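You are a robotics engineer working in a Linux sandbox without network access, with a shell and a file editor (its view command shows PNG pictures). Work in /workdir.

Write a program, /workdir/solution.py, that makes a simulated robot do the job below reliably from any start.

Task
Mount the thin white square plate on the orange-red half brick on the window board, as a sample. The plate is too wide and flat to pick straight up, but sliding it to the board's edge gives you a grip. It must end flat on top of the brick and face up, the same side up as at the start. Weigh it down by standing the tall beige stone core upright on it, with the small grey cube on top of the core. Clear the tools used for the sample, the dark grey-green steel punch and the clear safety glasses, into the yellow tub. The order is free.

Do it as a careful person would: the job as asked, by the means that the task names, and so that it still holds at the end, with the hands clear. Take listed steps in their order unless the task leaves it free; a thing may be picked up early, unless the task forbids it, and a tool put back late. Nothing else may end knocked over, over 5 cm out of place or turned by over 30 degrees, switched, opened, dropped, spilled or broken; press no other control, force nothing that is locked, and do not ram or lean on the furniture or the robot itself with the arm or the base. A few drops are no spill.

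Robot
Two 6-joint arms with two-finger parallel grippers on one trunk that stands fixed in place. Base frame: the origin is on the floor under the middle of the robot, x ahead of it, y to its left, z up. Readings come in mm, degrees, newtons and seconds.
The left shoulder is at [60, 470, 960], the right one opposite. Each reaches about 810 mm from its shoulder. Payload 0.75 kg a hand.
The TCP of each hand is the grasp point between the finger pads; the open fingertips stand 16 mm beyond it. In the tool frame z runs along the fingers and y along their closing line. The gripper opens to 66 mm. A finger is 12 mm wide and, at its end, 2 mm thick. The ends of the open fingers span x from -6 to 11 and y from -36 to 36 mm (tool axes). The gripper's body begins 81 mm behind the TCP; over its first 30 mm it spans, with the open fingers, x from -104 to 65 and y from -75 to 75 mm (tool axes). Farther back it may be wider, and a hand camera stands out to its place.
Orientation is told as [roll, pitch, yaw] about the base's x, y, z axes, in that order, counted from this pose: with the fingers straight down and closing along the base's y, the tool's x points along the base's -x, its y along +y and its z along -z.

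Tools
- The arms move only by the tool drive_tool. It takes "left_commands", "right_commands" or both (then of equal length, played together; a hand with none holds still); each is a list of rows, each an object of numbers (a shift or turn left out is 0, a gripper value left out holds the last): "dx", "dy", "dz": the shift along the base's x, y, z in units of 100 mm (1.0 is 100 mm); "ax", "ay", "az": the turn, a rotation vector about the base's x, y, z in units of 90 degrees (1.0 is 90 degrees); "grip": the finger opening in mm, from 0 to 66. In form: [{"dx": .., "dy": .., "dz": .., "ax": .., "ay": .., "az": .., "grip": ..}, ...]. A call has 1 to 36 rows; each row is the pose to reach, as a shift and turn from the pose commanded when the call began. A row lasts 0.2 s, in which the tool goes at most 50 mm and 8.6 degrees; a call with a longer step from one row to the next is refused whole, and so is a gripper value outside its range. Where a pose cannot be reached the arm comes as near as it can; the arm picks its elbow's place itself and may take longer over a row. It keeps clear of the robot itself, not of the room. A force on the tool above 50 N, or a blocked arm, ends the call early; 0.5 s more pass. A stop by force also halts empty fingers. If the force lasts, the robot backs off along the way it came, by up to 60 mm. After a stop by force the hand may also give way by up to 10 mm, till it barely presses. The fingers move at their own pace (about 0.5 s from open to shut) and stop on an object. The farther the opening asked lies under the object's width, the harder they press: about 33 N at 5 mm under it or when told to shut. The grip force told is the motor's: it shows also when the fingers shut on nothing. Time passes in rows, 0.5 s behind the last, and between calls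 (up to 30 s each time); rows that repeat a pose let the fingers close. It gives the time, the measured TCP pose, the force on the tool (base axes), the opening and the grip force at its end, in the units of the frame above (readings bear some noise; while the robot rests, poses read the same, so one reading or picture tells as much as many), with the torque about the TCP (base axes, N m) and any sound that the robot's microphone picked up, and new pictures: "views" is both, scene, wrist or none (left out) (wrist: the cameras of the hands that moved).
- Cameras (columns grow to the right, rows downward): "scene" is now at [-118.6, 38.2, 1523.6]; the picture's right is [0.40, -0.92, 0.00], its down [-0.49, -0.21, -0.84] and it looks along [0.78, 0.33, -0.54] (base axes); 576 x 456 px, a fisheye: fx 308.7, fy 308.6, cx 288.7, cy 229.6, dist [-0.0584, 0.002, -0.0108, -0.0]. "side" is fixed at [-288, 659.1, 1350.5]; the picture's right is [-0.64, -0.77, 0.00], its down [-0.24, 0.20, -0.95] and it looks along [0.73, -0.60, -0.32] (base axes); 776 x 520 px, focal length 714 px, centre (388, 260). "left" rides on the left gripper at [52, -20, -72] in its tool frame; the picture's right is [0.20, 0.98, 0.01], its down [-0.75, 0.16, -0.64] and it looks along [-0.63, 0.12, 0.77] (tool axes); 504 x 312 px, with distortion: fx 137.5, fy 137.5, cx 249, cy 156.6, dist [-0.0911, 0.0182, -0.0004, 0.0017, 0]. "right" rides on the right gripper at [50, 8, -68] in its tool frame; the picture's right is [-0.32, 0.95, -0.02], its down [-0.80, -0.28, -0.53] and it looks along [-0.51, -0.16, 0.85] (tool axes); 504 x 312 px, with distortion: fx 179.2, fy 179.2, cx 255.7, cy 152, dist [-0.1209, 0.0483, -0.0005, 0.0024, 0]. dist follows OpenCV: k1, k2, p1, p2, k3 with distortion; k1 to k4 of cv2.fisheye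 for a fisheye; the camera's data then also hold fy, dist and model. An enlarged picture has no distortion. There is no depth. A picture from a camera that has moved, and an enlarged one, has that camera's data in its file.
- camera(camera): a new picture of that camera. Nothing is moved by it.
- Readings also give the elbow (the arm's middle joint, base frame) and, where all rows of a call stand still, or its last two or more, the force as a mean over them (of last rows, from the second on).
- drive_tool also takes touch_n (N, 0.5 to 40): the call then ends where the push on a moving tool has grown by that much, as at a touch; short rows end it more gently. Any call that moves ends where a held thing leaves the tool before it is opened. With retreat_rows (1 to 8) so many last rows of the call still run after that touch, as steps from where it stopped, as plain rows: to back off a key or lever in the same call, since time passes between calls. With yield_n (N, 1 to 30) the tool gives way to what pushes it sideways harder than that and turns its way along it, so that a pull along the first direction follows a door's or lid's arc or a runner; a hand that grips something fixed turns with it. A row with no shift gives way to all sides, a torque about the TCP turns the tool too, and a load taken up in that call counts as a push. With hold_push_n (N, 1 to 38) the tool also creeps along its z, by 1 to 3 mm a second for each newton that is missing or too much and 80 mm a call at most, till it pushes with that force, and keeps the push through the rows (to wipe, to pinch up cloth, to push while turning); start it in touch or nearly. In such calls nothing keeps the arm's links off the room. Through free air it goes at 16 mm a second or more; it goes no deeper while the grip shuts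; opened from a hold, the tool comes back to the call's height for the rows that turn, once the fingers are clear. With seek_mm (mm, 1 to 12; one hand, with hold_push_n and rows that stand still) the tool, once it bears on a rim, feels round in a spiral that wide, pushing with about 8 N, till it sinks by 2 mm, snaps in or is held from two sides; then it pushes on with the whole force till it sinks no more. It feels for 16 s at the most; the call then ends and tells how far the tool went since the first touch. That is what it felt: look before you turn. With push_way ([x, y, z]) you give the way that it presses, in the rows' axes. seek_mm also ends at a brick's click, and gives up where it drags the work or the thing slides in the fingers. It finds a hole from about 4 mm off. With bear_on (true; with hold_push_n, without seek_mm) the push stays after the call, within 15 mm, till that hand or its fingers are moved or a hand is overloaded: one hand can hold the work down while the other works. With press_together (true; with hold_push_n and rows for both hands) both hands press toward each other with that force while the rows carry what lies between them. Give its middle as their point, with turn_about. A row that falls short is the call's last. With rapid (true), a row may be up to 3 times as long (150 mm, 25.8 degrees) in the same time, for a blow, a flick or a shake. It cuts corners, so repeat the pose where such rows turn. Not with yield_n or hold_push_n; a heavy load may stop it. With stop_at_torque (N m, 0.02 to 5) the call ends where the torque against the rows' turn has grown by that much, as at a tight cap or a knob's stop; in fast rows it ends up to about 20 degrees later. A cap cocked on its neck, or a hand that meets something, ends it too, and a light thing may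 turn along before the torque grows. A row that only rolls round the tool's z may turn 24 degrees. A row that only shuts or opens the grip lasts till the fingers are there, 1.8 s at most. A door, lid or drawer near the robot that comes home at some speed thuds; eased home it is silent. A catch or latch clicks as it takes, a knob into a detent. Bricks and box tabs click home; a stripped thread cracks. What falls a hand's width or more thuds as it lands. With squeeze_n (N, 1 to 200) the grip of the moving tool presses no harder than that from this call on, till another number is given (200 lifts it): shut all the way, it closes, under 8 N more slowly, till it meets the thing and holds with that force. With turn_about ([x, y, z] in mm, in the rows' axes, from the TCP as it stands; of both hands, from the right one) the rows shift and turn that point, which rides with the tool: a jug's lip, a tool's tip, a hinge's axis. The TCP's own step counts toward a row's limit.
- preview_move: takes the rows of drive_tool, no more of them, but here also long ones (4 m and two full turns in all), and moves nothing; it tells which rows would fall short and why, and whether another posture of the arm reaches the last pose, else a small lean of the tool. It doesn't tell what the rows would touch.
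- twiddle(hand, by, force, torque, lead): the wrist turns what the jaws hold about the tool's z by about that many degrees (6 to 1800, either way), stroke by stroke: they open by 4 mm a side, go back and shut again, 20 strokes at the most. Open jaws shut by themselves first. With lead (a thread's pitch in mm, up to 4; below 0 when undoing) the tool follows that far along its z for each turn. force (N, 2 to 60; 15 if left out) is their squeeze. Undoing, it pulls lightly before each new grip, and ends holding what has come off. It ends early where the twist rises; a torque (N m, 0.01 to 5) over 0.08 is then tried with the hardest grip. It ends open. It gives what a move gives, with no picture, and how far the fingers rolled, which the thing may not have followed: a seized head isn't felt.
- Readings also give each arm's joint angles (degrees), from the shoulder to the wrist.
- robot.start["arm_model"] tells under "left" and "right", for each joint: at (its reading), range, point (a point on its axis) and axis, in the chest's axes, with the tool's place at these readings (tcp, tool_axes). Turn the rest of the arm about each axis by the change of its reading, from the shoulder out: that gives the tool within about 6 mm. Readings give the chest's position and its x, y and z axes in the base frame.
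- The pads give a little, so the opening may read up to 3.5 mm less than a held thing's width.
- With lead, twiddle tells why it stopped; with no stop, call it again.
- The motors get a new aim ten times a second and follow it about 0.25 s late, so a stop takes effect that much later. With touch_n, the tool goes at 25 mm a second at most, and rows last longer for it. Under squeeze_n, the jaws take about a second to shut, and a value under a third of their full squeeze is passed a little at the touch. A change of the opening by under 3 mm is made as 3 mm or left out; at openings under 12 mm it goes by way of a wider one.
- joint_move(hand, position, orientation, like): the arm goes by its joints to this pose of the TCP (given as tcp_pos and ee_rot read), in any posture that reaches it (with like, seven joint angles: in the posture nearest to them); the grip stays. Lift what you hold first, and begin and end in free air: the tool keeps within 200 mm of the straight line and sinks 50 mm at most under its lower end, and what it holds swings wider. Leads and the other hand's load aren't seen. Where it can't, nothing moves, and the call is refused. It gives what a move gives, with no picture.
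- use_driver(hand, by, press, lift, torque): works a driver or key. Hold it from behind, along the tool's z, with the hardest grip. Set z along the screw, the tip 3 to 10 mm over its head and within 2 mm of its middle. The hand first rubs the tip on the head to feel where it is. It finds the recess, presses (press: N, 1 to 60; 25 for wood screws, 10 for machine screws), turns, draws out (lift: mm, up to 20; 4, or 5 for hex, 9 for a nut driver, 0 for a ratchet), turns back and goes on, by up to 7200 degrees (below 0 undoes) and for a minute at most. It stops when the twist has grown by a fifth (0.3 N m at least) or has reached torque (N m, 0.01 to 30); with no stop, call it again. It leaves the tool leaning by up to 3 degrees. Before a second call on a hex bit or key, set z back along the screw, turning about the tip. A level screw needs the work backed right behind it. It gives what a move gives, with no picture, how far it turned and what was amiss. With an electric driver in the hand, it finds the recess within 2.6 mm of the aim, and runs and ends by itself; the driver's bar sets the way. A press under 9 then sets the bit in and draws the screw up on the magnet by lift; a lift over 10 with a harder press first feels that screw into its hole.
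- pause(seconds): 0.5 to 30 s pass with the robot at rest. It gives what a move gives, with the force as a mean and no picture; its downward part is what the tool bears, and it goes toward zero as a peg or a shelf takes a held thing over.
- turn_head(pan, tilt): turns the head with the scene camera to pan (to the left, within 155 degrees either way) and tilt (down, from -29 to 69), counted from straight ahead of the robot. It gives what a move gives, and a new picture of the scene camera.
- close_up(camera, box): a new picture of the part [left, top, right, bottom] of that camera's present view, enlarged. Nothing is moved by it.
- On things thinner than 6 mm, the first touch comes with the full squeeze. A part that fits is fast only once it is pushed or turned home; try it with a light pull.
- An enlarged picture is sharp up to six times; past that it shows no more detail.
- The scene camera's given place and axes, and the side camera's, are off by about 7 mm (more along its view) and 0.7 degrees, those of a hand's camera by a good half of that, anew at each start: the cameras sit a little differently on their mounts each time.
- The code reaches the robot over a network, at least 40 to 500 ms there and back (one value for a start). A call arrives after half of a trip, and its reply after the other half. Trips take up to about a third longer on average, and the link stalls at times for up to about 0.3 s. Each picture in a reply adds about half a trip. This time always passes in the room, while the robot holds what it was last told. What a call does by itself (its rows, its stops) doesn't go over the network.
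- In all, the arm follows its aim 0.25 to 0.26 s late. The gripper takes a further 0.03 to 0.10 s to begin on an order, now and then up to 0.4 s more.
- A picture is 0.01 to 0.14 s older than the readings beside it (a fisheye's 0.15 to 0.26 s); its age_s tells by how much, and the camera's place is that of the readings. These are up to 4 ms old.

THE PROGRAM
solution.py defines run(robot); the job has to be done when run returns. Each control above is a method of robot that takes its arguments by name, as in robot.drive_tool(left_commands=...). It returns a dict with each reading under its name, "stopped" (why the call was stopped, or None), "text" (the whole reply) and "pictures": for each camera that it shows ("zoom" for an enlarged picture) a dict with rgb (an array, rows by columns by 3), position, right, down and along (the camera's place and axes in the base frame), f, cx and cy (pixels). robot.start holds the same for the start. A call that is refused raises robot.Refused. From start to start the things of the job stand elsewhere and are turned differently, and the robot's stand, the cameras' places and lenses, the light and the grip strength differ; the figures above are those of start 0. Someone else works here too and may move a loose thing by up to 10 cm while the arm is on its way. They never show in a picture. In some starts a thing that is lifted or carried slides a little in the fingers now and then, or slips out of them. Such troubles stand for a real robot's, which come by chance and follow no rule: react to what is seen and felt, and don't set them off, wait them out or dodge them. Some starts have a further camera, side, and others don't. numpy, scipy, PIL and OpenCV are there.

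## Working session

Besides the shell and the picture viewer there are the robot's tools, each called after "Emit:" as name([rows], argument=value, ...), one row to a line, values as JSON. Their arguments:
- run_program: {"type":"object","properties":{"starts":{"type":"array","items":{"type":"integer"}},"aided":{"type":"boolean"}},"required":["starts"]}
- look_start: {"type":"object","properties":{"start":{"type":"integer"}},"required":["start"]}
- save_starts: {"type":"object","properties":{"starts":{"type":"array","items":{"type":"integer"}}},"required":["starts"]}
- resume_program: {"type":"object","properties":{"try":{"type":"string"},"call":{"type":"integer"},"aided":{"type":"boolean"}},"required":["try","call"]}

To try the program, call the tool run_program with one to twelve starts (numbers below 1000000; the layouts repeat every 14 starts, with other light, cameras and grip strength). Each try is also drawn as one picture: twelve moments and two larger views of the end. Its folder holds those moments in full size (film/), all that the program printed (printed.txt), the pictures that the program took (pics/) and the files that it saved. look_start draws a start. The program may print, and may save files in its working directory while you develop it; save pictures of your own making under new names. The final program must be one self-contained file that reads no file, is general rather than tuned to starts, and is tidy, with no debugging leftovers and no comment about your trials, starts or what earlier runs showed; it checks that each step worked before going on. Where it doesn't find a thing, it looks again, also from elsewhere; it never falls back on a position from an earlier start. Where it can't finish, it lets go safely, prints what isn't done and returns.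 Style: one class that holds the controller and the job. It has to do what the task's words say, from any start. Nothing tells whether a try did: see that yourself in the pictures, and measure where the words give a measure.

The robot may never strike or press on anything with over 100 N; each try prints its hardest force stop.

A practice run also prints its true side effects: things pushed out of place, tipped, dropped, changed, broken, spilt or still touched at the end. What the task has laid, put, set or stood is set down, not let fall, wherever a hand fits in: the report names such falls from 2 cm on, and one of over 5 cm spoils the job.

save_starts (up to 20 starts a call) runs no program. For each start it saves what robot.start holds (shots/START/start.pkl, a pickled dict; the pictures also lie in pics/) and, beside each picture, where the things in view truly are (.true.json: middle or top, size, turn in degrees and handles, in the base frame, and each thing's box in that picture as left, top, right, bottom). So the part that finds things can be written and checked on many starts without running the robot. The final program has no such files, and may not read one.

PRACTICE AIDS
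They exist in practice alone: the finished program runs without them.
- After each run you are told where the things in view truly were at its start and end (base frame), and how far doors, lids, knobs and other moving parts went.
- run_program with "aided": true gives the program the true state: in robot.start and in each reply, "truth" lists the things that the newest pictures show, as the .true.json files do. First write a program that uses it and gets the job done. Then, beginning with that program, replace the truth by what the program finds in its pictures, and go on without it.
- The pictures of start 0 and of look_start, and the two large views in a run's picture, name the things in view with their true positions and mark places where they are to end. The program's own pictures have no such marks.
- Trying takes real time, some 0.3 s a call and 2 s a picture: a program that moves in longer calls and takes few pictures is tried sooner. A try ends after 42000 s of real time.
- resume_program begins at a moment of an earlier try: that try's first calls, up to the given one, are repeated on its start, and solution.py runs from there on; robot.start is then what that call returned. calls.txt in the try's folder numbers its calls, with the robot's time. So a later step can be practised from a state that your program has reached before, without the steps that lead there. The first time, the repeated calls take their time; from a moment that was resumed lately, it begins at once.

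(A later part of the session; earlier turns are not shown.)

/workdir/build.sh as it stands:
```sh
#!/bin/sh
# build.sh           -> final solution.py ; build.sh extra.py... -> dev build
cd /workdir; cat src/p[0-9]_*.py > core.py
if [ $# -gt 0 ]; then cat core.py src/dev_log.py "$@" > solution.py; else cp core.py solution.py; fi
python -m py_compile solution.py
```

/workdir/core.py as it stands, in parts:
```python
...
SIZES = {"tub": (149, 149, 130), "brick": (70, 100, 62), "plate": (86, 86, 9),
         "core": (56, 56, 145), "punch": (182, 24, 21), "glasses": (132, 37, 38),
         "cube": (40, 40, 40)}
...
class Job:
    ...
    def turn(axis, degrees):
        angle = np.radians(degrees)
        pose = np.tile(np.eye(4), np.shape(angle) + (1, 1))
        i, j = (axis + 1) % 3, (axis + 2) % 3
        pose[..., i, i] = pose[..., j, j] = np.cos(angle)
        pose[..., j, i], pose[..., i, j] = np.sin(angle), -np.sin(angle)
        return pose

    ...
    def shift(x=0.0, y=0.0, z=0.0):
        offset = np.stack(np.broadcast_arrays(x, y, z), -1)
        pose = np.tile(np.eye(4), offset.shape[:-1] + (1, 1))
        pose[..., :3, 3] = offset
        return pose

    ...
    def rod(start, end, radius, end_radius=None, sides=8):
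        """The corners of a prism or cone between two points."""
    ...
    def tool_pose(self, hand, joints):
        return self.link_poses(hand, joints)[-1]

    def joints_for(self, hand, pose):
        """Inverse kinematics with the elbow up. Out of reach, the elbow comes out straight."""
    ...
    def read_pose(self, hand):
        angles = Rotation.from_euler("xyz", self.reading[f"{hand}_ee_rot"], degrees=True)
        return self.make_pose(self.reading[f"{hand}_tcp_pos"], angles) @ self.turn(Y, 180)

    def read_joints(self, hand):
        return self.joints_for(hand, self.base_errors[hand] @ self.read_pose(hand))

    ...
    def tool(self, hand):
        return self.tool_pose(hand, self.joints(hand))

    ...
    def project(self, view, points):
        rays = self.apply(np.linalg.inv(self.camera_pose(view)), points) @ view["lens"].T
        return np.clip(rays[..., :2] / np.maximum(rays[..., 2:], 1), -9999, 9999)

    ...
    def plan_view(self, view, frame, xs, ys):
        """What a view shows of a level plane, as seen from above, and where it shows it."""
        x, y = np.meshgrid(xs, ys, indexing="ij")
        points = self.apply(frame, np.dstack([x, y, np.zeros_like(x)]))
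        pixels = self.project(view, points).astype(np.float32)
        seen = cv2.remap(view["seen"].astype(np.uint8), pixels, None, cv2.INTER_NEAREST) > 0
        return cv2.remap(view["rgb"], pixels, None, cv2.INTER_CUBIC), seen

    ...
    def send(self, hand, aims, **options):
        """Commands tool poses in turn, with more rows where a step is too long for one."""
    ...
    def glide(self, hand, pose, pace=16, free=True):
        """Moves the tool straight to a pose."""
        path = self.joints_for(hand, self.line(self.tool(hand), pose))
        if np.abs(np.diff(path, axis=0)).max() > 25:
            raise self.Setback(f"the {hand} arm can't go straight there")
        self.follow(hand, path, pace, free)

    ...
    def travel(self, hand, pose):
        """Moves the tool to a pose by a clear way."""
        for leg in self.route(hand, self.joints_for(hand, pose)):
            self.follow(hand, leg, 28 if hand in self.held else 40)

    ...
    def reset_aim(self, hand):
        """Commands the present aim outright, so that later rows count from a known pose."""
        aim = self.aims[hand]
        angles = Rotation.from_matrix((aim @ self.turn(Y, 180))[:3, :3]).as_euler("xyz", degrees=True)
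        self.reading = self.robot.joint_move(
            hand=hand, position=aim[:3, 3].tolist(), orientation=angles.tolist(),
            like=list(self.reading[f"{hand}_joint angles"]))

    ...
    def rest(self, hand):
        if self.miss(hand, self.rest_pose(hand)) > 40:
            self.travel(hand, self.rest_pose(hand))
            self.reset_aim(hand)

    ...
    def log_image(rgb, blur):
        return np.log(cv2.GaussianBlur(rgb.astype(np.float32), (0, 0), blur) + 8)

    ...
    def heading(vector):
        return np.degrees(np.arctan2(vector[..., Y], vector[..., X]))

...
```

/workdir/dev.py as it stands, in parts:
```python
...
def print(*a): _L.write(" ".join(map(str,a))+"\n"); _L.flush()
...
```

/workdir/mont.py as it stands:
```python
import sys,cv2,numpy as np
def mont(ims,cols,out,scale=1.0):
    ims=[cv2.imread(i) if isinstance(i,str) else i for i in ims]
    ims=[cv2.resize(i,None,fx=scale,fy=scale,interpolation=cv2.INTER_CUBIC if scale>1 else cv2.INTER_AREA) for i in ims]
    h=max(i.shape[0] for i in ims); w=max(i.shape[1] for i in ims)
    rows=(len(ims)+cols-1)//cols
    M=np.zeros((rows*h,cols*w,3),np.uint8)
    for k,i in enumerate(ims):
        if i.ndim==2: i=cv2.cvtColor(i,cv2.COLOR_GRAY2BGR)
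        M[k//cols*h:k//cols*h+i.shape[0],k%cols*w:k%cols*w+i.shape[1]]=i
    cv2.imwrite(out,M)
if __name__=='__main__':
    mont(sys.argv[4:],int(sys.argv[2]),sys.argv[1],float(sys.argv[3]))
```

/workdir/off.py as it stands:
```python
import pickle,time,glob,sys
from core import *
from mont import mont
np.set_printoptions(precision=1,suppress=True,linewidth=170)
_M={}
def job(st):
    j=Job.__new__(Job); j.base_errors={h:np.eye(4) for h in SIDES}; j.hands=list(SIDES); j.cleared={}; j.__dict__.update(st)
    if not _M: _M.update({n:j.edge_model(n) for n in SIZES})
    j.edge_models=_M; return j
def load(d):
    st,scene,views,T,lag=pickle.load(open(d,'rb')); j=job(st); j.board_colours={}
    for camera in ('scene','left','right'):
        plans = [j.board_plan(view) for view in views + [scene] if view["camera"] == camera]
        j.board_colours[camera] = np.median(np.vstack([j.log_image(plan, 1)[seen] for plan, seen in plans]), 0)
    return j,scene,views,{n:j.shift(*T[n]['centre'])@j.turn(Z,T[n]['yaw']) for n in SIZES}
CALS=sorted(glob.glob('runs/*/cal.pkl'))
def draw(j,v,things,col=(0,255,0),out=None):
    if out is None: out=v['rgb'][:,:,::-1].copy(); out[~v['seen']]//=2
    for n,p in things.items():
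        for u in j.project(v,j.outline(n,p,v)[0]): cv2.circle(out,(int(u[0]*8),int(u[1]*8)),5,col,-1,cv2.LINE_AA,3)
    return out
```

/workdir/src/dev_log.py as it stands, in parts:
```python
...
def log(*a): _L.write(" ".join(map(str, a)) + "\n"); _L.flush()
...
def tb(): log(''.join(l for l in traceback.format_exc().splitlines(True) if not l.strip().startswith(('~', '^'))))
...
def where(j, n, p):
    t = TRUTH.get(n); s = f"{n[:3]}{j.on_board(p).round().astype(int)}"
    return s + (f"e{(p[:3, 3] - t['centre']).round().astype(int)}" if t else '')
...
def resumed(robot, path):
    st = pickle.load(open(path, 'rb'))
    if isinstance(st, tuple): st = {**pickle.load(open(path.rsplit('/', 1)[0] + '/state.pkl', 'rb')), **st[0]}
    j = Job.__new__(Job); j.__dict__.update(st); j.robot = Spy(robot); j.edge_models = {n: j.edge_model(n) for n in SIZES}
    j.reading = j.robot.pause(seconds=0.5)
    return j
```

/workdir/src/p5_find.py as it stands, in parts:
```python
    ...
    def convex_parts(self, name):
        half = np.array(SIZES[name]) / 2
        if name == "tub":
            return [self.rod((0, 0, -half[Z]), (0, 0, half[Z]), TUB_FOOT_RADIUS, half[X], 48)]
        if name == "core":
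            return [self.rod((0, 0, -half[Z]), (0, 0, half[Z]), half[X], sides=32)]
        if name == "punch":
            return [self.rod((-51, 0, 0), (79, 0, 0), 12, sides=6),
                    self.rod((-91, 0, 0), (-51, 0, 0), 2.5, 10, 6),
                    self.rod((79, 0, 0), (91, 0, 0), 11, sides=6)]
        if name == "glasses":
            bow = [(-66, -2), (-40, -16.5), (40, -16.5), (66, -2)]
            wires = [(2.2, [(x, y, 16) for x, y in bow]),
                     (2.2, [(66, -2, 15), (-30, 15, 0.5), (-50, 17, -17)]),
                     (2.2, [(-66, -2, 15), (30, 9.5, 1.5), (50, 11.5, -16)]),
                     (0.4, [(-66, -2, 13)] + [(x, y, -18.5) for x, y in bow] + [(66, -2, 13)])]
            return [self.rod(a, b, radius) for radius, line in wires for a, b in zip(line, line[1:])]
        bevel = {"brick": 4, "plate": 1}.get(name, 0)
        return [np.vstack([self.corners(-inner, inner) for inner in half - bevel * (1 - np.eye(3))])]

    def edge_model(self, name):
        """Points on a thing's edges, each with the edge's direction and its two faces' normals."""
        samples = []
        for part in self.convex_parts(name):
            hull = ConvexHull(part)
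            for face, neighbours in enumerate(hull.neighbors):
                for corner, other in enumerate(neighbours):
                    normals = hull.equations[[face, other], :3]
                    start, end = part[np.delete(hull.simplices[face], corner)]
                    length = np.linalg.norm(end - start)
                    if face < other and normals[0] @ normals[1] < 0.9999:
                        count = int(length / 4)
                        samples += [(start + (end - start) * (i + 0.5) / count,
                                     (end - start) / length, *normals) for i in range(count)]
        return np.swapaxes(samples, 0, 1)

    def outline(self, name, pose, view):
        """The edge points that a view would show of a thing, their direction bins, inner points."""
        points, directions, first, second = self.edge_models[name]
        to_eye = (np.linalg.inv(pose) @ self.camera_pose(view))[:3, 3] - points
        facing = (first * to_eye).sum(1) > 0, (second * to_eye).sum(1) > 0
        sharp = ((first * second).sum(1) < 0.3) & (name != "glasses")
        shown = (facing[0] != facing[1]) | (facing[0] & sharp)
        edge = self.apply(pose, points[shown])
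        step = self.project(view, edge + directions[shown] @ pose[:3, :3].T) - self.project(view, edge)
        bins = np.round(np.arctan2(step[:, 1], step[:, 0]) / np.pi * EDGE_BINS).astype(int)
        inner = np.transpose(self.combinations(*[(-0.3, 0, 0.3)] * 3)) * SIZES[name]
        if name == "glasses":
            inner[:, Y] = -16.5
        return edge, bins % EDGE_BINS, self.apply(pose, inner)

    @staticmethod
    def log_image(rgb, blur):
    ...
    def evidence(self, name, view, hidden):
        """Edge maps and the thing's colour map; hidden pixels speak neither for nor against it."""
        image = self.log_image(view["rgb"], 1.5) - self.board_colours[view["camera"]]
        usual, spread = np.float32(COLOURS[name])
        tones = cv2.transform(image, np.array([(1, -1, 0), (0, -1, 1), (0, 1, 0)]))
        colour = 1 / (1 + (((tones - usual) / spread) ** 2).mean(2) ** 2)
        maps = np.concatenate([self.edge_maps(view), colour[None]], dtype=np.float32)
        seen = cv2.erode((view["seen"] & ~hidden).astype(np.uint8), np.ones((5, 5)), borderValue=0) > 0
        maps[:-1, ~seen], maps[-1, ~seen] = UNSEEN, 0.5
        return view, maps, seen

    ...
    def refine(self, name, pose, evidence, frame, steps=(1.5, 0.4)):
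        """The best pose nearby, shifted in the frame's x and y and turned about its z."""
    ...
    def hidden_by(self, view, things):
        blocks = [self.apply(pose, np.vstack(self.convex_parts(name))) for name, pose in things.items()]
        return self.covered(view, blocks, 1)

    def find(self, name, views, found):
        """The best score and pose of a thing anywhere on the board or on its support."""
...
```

View /workdir/v/a.png

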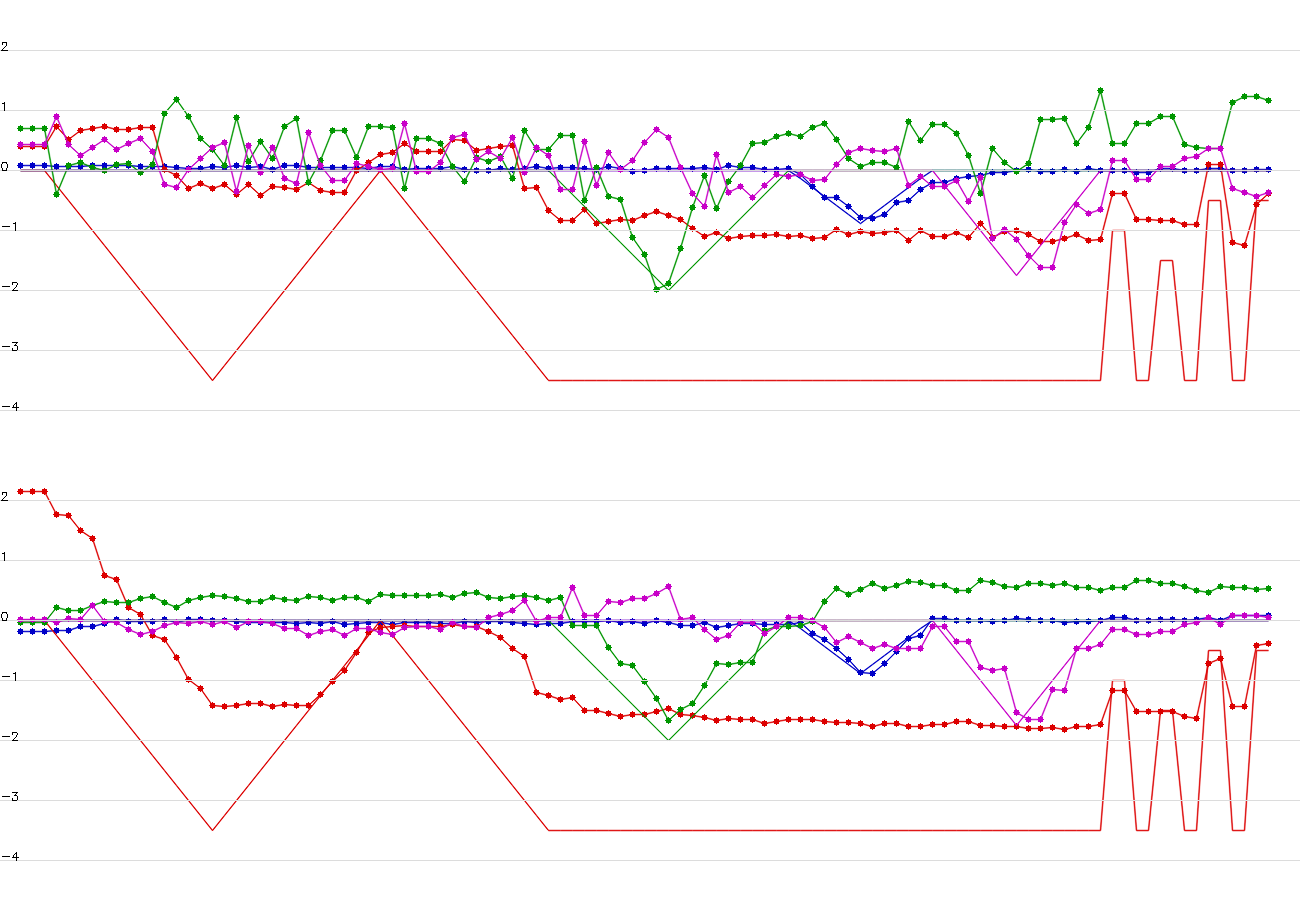

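```bash
cd /workdir && cat > e9.py <<'EOF'
def run(robot):
    try:
        j = resumed(robot, '/workdir/runs/012_start19/d087_re_plate.pkl')
        h = 'right'; j.aims[h] = j.read_pose(h)
        j.glide(h, j.shift(z=60) @ j.tool(h), 16, free=False); j.reset_aim(h); j.rest(h)
        h = 'left'; np.set_printoptions(precision=2)
        j.travel(h, j.tool_pose(h, np.array([55, 38, 35, -1, 68, 4], float)))
        c = j.joints_for(h, j.base_errors[h] @ j.aims[h])
        for mode in ('jm', 1, 2, 5):
            R = []; t0 = j.reading['t']
            for _ in range(12):
                c[1] += 0.15
                aim = np.linalg.inv(j.base_errors[h]) @ j.tool_pose(h, c)
                if mode == 'jm': j.aims[h] = aim; j.reset_aim(h)
                else: j.send(h, [aim] * mode)
                ja = np.delete(j.reading[h + '_joint angles'], 2)
                R.append(np.r_[j.read_joints(h) - c, ja - c, (j.read_pose(h) - aim)[:3, 3]])
            log(mode, (j.reading['t'] - t0) / 12); log(np.array(R).T[[1, 7, 2, 8, 4, 10, 12, 13, 14]])
        log(j.reading['text'])
    except Exception: tb()
EOF
./build.sh e9.py
```

```text
(no output)
```

Emit:
resume_program(try="012_start19", call=94)

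```text
start 19: the program ran to its end; ended at 353 s after 58 calls; force stops 0; side effects: none; picture: runs/016_start19/film.png
truly, at the start (base frame, mm): safety glasses middle [285.0, 139.0, 889.0], turned -90.0 degrees; rinsing tub middle [403.0, 314.0, 936.0], turned -96.0 degrees; masonry punch middle [349.0, 145.0, 881.0], turned -91.0 degrees; blank face plate middle [411.0, -14.0, 875.0], turned -158.0 degrees; half brick middle [327.0, -129.0, 901.0], turned -177.0 degrees; stone core middle [416.0, -133.0, 943.0], turned -8.0 degrees; cement mortar cube middle [430.0, 83.0, 890.0], turned -95.0 degrees; yellow card middle [272.0, 441.0, 871.0], its own corners [[246.0, 468.0, 871.0], [248.0, 413.0, 871.0], [298.0, 415.0, 871.0], [296.0, 470.0, 871.0]], 100% lying open; front window right casement middle [591.0, -7.0, 1452.0], turned to 0.0 degrees (shut 0.0, open 75.0); laser level head middle [356.0, 579.0, 1025.0], turned to 0.0 degrees (shut 0.0, open 360.0)
truly, at the end (base frame, mm): safety glasses middle [285.0, 139.0, 889.0], turned -90.0 degrees; rinsing tub middle [403.0, 314.0, 936.0], turned -96.0 degrees; masonry punch middle [349.0, 145.0, 881.0], turned -91.0 degrees; blank face plate middle [284.0, -24.0, 875.0], turned -158.0 degrees; half brick middle [327.0, -129.0, 901.0], turned -177.0 degrees; stone core middle [416.0, -133.0, 943.0], turned -8.0 degrees; cement mortar cube middle [430.0, 83.0, 890.0], turned -95.0 degrees; scrap of red barrier tape middle [399.0, -238.0, 876.0], its own corners [[318.0, -236.0, 871.0], [333.0, -285.0, 875.0], [479.0, -241.0, 873.0], [465.0, -193.0, 871.0]], 81% lying open
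truly, parts that move: front window right casement turns from 0 (shut) to 75 (open) degrees: 0 at the start, 0 to 0 on the way, 0 at the end; laser level head turns from 0 (shut) to 360 (open) degrees: 0 at the start, 0 to 0 on the way, 0 at the end; laser level power button slides from 0 (shut) to 3 (open) mm: -0 at the start, -0 to -0 on the way, -0 at the end; front window left casement turns from 0 (shut) to 75 (open) degrees: 0 at the start, 0 to 0 on the way, 0 at the end
```

```bash
cd /workdir && cat runs/016_start19/log.txt | cut -c1-200 | tail -62
```

```text
[[ 0.18  0.08 -0.04  0.52  0.39  0.56  0.22  0.36  0.24  0.23  0.31  0.09]
 [ 0.25  0.1   0.15  0.7   0.55  0.4   0.25  0.4   0.35  0.2   0.35  0.2 ]
 [ 0.84  1.06  1.27  0.42  0.39  0.03  0.96  0.68  0.65  0.53  0.55  0.71]
 [ 0.59  0.89  0.99 -0.01  0.09  0.39  0.89  0.49  0.49  0.49  0.49  0.49]
 [-0.05 -0.51 -0.45  0.3   0.3   0.34 -0.39 -0.02 -0.21 -0.23 -0.07 -0.15]
 [ 0.13 -0.37 -0.17  0.53  0.43  0.23 -0.27  0.23 -0.07 -0.07  0.03 -0.07]
 [-0.6   0.   -0.1  -0.09 -0.29  0.02  0.14 -0.35 -0.23  0.29 -0.19 -0.47]
 [ 0.13 -0.38  0.4   0.19  0.36 -0.26 -0.29 -0.12 -0.46 -0.3  -0.24  0.12]
 [-7.95 -7.37 -7.69 -9.41 -7.83 -7.25 -8.47 -8.88 -6.9  -5.91 -7.23 -5.64]]
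1 0.9749999999999991
[[  0.73   0.6    0.64   0.43   0.3    0.33   0.29   0.37   0.33   0.11   0.25   0.33]
 [  0.65   0.5    0.65   0.5    0.35   0.4    0.35   0.4    0.45   0.3    0.25   0.4 ]
 [  0.22   0.21   0.22   0.36   0.36   0.69   0.64   0.58   0.79   0.93   0.91   0.9 ]
 [  0.29   0.29   0.19   0.19   0.19   0.59   0.59   0.49   0.49   0.59   0.89   0.79]
 [  0.13   0.11   0.32   0.24   0.02  -0.19   0.04   0.18   0.06  -0.21  -0.18  -0.3 ]
 [  0.13   0.23   0.43   0.33   0.13  -0.07   0.03   0.33   0.33   0.03  -0.17  -0.17]
 [ -0.04  -0.21  -0.38  -0.44  -0.3   -0.17  -0.72  -0.48  -0.43  -0.38  -0.23   0.03]
 [ -0.93  -0.79  -0.25   0.19  -0.17  -0.24   0.19   0.61   0.73   0.55   0.47   0.07]
 [-10.05  -8.46  -9.47  -7.88  -5.99  -8.2   -7.91  -8.62  -9.42  -7.43  -8.94  -9.54]]
2 1.1750000000000018
[[  0.27   0.09   0.29   0.18   0.07   0.59   0.4    0.08   0.05   0.32   0.18  -0.  ]
 [  0.15   0.     0.15   0.2    0.05   0.5    0.35   0.1   -0.05   0.4    0.15   0.  ]
 [  1.26   1.47   1.04   1.2    1.17   0.37   0.48   1.14   0.96   0.71   0.72   0.78]
 [  1.39   1.59   1.29   1.09   1.29   0.49   0.59   0.99   0.99   0.59   0.69   0.69]
 [ -0.54  -0.63  -0.04  -0.24  -0.45   0.27   0.2   -0.48  -0.42  -0.    -0.21  -0.24]
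 [ -0.57  -0.67  -0.07  -0.07  -0.47   0.23   0.13  -0.27  -0.47   0.13  -0.17  -0.17]
 [ -0.32  -0.46  -0.29  -0.23  -0.06  -0.19  -0.32  -0.24  -0.27  -0.79  -0.4   -0.22]
 [ -0.12   0.28   1.28   1.18   0.67   0.56   0.84   0.42   0.3    0.47   0.24   0.71]
 [-10.84 -10.15 -10.45  -9.95  -8.15  -9.85  -8.25  -7.95  -6.45  -8.65  -6.65  -4.94]]
5 1.7666666666666657
[[  0.41   0.31   0.17   0.44   0.42   0.17   0.39   0.19   0.45   0.31   0.25   0.04]
 [  0.35   0.4    0.25   0.5    0.35   0.2    0.45   0.3    0.55   0.3    0.15   0.  ]
 [  0.63   0.71   0.74   0.73   0.53   0.76   0.8    0.9    0.76   0.73   0.78   1.07]
 [  0.59   0.59   0.69   0.49   0.59   0.69   0.59   0.69   0.49   0.59   0.99   1.19]
 [ -0.17  -0.09  -0.12  -0.04   0.13  -0.3   -0.12  -0.18  -0.03  -0.12  -0.26  -0.48]
 [ -0.07  -0.07  -0.07   0.13   0.13  -0.17   0.13   0.03   0.23   0.03  -0.27  -0.57]
 [ -0.33  -0.44  -0.35  -0.45  -0.66  -0.35  -0.75  -0.85  -0.54  -0.33  -0.31  -0.2 ]
 [ -0.03   0.53   0.78   0.64   0.68   0.23   0.47   0.7    0.84   0.77   0.49   0.71]
 [ -8.84  -8.34  -6.83 -10.03  -8.72  -6.72  -9.81  -8.2  -10.4   -8.49  -7.88  -7.07]]
t: 353.2
left_tcp_pos: [438.7, -60.7, 1008.7]
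left_ee_rot: [0.7, -30.7, -51.8]
left_contact_force: [5.3, -7.5, 6.6]
left_mean force: [4.62, -5.99, 7.14]
left_moment: [0.31, 0.32, -0.02]
left_gripper_width: 24.0
left_grip_force: 0.0
left_joint angles: [55.3, 45.1, 0.0, 35.2, -2.7, 69.1, 3.9]
left_elbow: [205.0, 261.2, 1129.9]
right_tcp_pos: [160.0, -465.6, 1149.5]
right_ee_rot: [1.1, 0.4, -71.7]
right_contact_force: [4.2, 2.5, 4.8]
right_mean force: [4.12, 2.48, 3.29]
right_moment: [0.0, -0.36, 0.03]
right_gripper_width: 40.0
right_grip_force: 0.1
right_joint angles: [1.0, -45.2, 0.0, 108.3, 0.9, 115.9, 73.1]
right_elbow: [-110.8, -472.9, 1214.1]
left joints allow a turn about the tool's z of: [180.0, -170.0]
chest position: [-0.1, -0.1, 959.9]
chest axes: [[1.0, 0.0, 0.0], [0.0, 1.0, 0.0], [0.0, 0.0, 1.0]]
head pan, tilt: [9.9, 48.1]
```

```bash
cd /workdir
cat >> off.py <<'EOF'
def loadd(f):
    d=pickle.load(open(f,'rb')); j=job(d[0]); T={n:j.shift(*d[1][n]['centre'])@j.turn(Z,d[1][n]['yaw']) for n in SIZES if n in d[1]}
    return (j,T)+tuple(d[2:])
EOF
cat > t15.py <<'EOF'
from off import *
ims=[]
def crop(j,v,p,things):
    c=j.project(v,p[None,:3,3])[0].astype(int)
    return cv2.resize(draw(j,v,things)[max(c[1]-60,0):c[1]+60,max(c[0]-210,0):c[0]+210],None,fx=1.5,fy=1.5,interpolation=cv2.INTER_CUBIC)
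for f in ['runs/012_start16/d074_survey.pkl','runs/012_start16/d057_survey.pkl','runs/012_start14/d057_survey.pkl','runs/012_start19/d061_survey.pkl']:
    j,T,(v,)=loadd(f)
    ims+=[crop(j,v,T['punch'],{}),crop(j,v,T['punch'],{'punch':j.things['punch']})]
mont(ims,2,'v/a.jpg')
EOF
python t15.py
```

```text
(no output)
```

View /workdir/v/a.jpg

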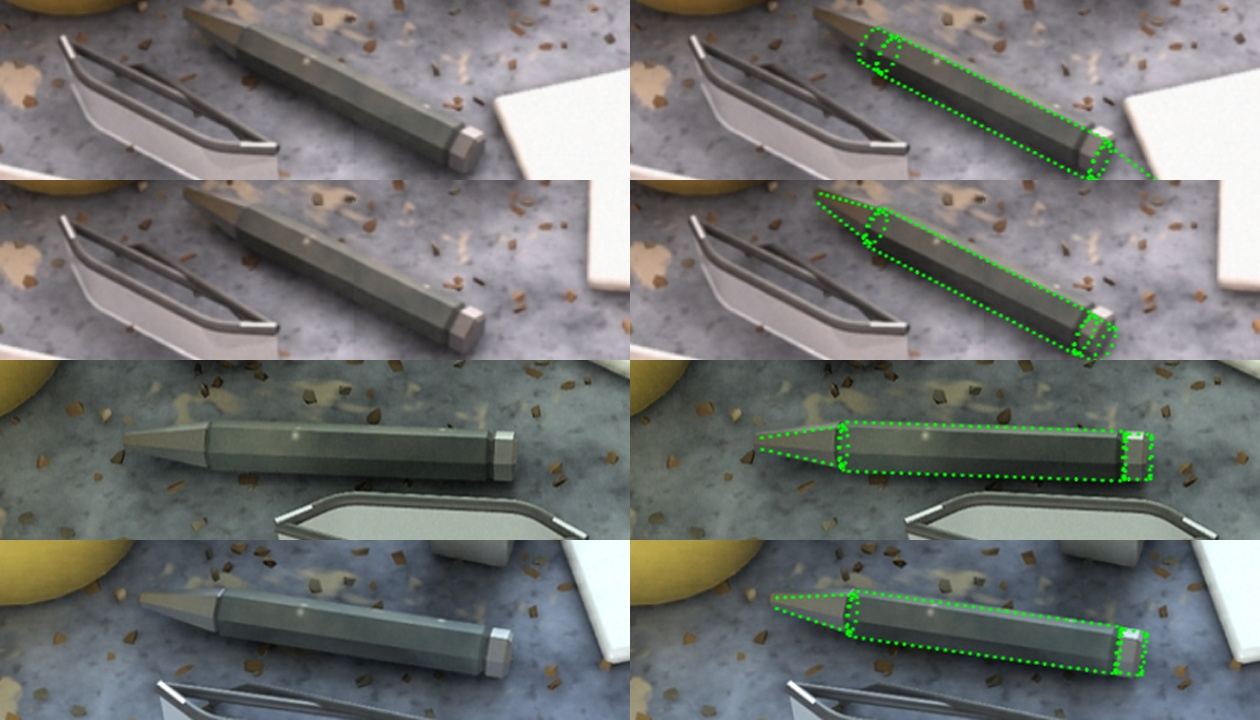

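```bash
cd /workdir && python - <<'EOF'
s=open('src/p5_find.py').read()
s=s.replace('''        sharp = ((first * second).sum(1) < 0.3) & (name != "glasses")
        shown = (facing[0] != facing[1]) | (facing[0] & sharp)
''','''        sharp = ((first * second).sum(1) < 0.3) & (name != "glasses")
        shown = (facing[0] != facing[1]) | (facing[0] & sharp)
        if name == "punch":
            shown = (facing[0] & (np.abs(first[:, X]) < 0.9)) | (facing[1] & (np.abs(second[:, X]) < 0.9))
''')
s=s.replace('''            inner[:, Y] = -16.5
''','''            inner[:, Y] = -16.5
        if name == "punch":
            inner[:, X] += 14
''')
s=s.replace('''self.rod((-51, 0, 0), (79, 0, 0), 12, sides=6)''','''self.rod((-50, 0, 0), (78, 0, 0), 12, sides=6)''').replace('''self.rod((79, 0, 0), (91, 0, 0), 11, sides=6)''','''self.rod((82, 0, 0), (91, 0, 0), 11, sides=6)''').replace("self.rod((-91, 0, 0), (-51, 0, 0), 2.5, 10, 6)","self.rod((-91, 0, 0), (-52, 0, 0), 2.5, 11, 6)")
open('src/p5_find.py','w').write(s)
EOF
./build.sh; cat > t16.py <<'EOF'
from off import *
ims=[]
def crop(j,v,p,things):
    c=j.project(v,p[None,:3,3])[0].astype(int)
    return draw(j,v,things)[max(c[1]-60,0):c[1]+60,max(c[0]-210,0):c[0]+210]
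def ev(tag,j,v,T):
    others={n:j.shift(0,0,j.board[2,3]+SIZES[n][2]/2-T[n][2,3])@T[n] for n in ('tub','brick','plate','core')}
    s,p=j.find('punch',[v],others)
    e=[j.evidence('punch',v,j.hidden_by(v,others))]
    f=max(j.refine('punch',p@j.shift(d)@j.turn(Z,180),e,j.board)[0] for d in (0,10,20,28))
    s2,p2=j.find('punch',[v],{**others,'punch':p})
    print(tag,'%.2f flip %.2f false %.2f'%(s,f,s2),(p-T['punch'])[:3,3],'%.1f'%((j.heading(p[:,0])-j.heading(T['punch'][:,0])+90)%180-90))
    ims.append(crop(j,v,p,{'punch':p}))
for f in ['runs/012_start16/d074_survey.pkl','runs/012_start16/d057_survey.pkl']:
    j,T,(v,)=loadd(f); ev(f,j,v,T)
for c in CALS:
    j,v,views,T=load(c); ev(c,j,v,T)
mont(ims,3,'v/a.jpg')
EOF
python t16.py
```

```text
runs/012_start16/d074_survey.pkl 0.46 flip 0.46 false 0.35 [13.2 -4.4  1. ] 0.3
runs/012_start16/d057_survey.pkl 0.46 flip 0.45 false 0.34 [13.2 -4.4  1. ] 0.3
runs/007_start0/cal.pkl 0.39 flip 0.40 false 0.28 [8.8 1.2 0.3] 0.6
runs/007_start3/cal.pkl 0.45 flip 0.41 false 0.26 [1.3 1.7 3.6] -0.4
runs/008_start14/cal.pkl 0.39 flip 0.38 false 0.28 [-2.3 -0.2 -0.5] 0.6
runs/008_start15/cal.pkl 0.38 flip 0.36 false 0.26 [ 6.4 -8.7 -0. ] -0.9
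runs/008_start16/cal.pkl 0.46 flip 0.45 false 0.35 [11.  -2.8  1.4] 0.3
runs/008_start18/cal.pkl 0.43 flip 0.38 false 0.26 [-6.9 -1.5 -0. ] 0.1
runs/008_start19/cal.pkl 0.42 flip 0.38 false 0.28 [10.5 -1.8  0.7] -0.4
runs/008_start5/cal.pkl 0.43 flip 0.38 false 0.37 [-3.5 -3.   0.1] -0.4
runs/009_start21/cal.pkl 0.38 flip 0.38 false 0.23 [ -8.7 -28.9  -4.3] 1.6
runs/009_start25/cal.pkl 0.35 flip 0.32 false 0.25 [ 12.6 -10.2   0.6] -1.3
runs/010_start20/cal.pkl 0.42 flip 0.44 false 0.31 [9.6 0.9 1.2] -0.2
runs/010_start22/cal.pkl 0.38 flip 0.36 false 0.33 [  0.9 -12.4   3.5] -1.0
runs/010_start26/cal.pkl 0.39 flip 0.35 false 0.31 [-7.5  2.8 -1. ] 1.2
```

View /workdir/v/a.jpg

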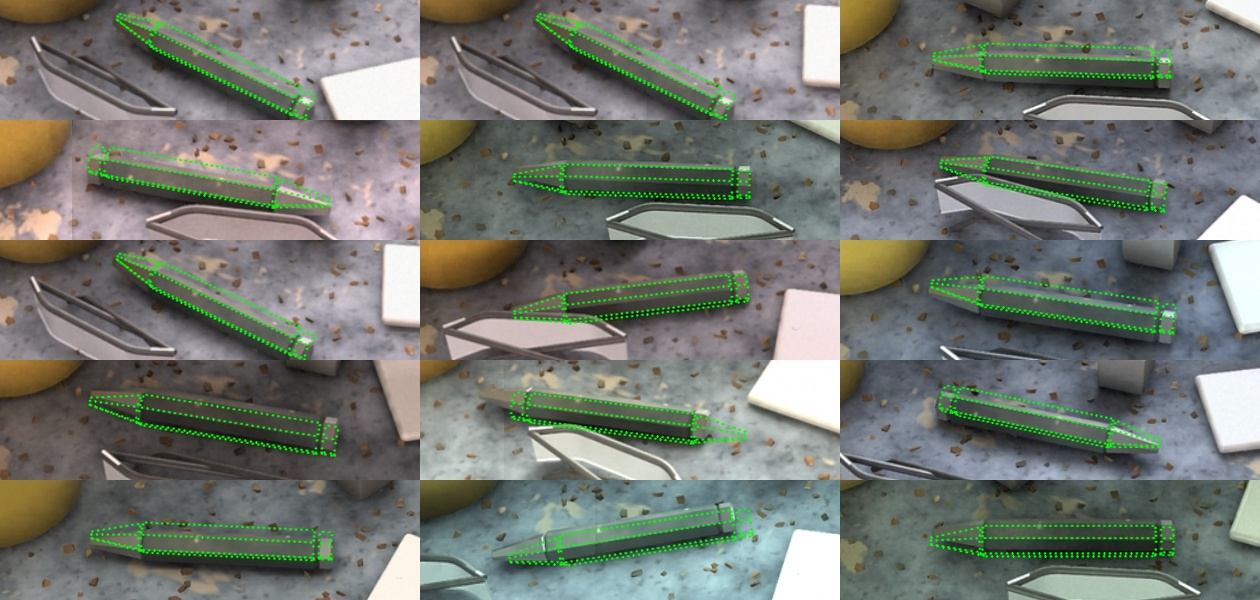

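```bash
cd /workdir && cat > t17.py <<'EOF'
from off import *
ims=[]
for c in CALS[:12]:
    j,v,views,T=load(c)
    f=T['punch']@j.shift(z=j.board[2,3]+12-T['punch'][2,3])@j.turn(Z,90)
    plan,_=j.plan_view(v,f,np.arange(-35,35,.7),np.arange(-110,110,.7))
    im=j.log_image(plan,1.5)-j.board_colours['scene']
    g=im[...,1]-(im[...,0]+im[...,2])/2
    ims+=[plan[...,::-1],np.uint8(np.clip(128+g*1500,0,255))]
mont(ims,4,'v/a.jpg')
EOF
python t17.py
```

```text
(no output)
```

View /workdir/v/a.jpg

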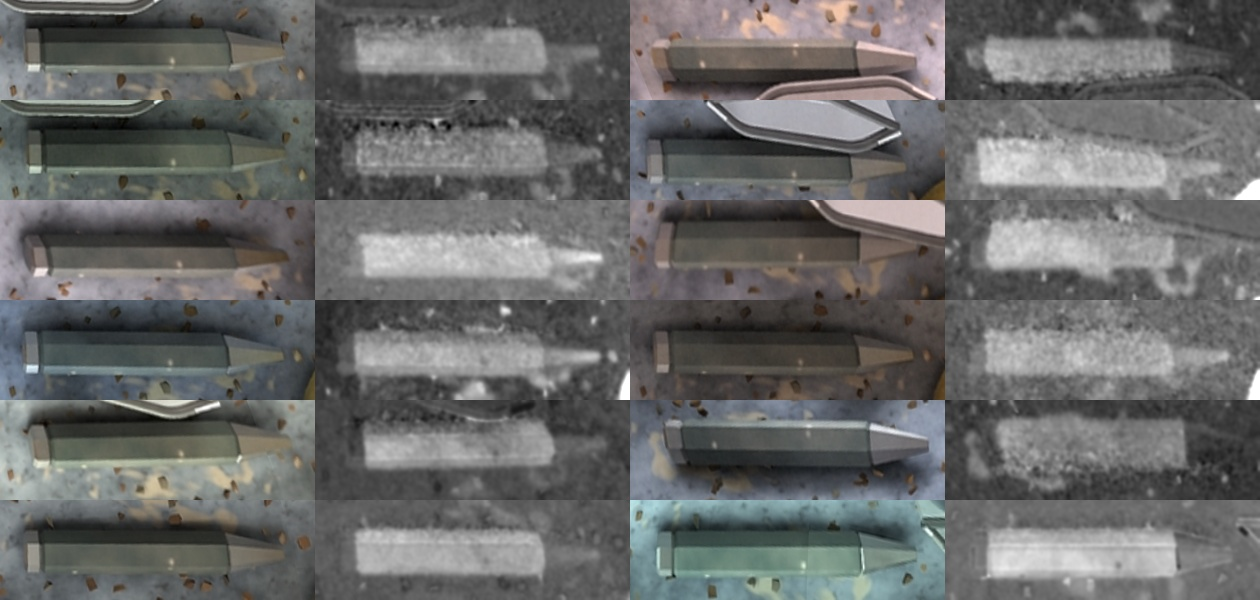

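```bash
cd /workdir && python - <<'EOF'
s=open('src/p5_find.py').read()
s=s.replace('''        if name == "punch":
            shown = (facing[0] & (np.abs(first[:, X]) < 0.9)) | (facing[1] & (np.abs(second[:, X]) < 0.9))
''','''        if name == "punch":
            shown[sharp] = np.where(np.abs(first[:, X]) < 0.9, *facing)[sharp]
''')
s=s.replace('''            inner[:, X] += 14
''','''            inner = inner * (1.05, 1, 1) + (14, 0, 0)
''')
s=s.replace("count = int(length / 4)","count = int(length / (1.5 if name == \"punch\" and length < 60 else 4))")
s=s.replace('''        maps = np.concatenate([self.edge_maps''','''        if name == "punch":
            green = np.uint8(np.clip(128 - 500 * (tones[..., 0] + tones[..., 1]), 0, 255))
            excess = cv2.blur(np.float32(green), (5, 5)) - cv2.medianBlur(green, 151)
            colour = np.sqrt(colour) * np.clip((excess - 8) / 22, 0, 1)
        maps = np.concatenate([self.edge_maps''')
open('src/p5_find.py','w').write(s)
EOF
./build.sh; python t16.py
```

```text
runs/012_start16/d074_survey.pkl 0.39 flip 0.34 false 0.22 [ 2.5 -1.8  1. ] -1.2
runs/012_start16/d057_survey.pkl 0.39 flip 0.33 false 0.22 [ 2.7 -1.7  1. ] -1.0
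runs/007_start0/cal.pkl 0.48 flip 0.43 false 0.20 [ 1.  -1.5  0.3] -0.2
runs/007_start3/cal.pkl 0.37 flip 0.28 false 0.23 [-5.5  0.2  3.6] 0.5
runs/008_start14/cal.pkl 0.47 flip 0.44 false 0.21 [ 2.2  0.7 -0.5] 0.2
runs/008_start15/cal.pkl 0.37 flip 0.33 false 0.22 [10.6 -8.3 -0. ] -0.9
runs/008_start16/cal.pkl 0.39 flip 0.34 false 0.22 [1.2 0.4 1.4] -1.5
runs/008_start18/cal.pkl 0.45 flip 0.37 false 0.18 [-2.  -0.5 -0. ] -0.4
runs/008_start19/cal.pkl 0.53 flip 0.44 false 0.23 [ 2.7 -2.8  0.7] -0.5
runs/008_start5/cal.pkl 0.51 flip 0.40 false 0.23 [ 2.6 -2.7  0.1] 0.2
runs/009_start21/cal.pkl 0.41 flip 0.35 false 0.22 [-3.4  2.9 -4.3] 1.6
runs/009_start25/cal.pkl 0.42 flip 0.35 false 0.20 [ 5.8 -7.8  0.6] 0.2
runs/010_start20/cal.pkl 0.46 flip 0.35 false 0.21 [ 2.2 -1.6  1.2] -0.3
runs/010_start22/cal.pkl 0.44 flip 0.34 false 0.19 [3.3 1.3 3.5] 0.3
runs/010_start26/cal.pkl 0.46 flip 0.32 false 0.17 [-0.7  3.5 -1. ] 1.0
```

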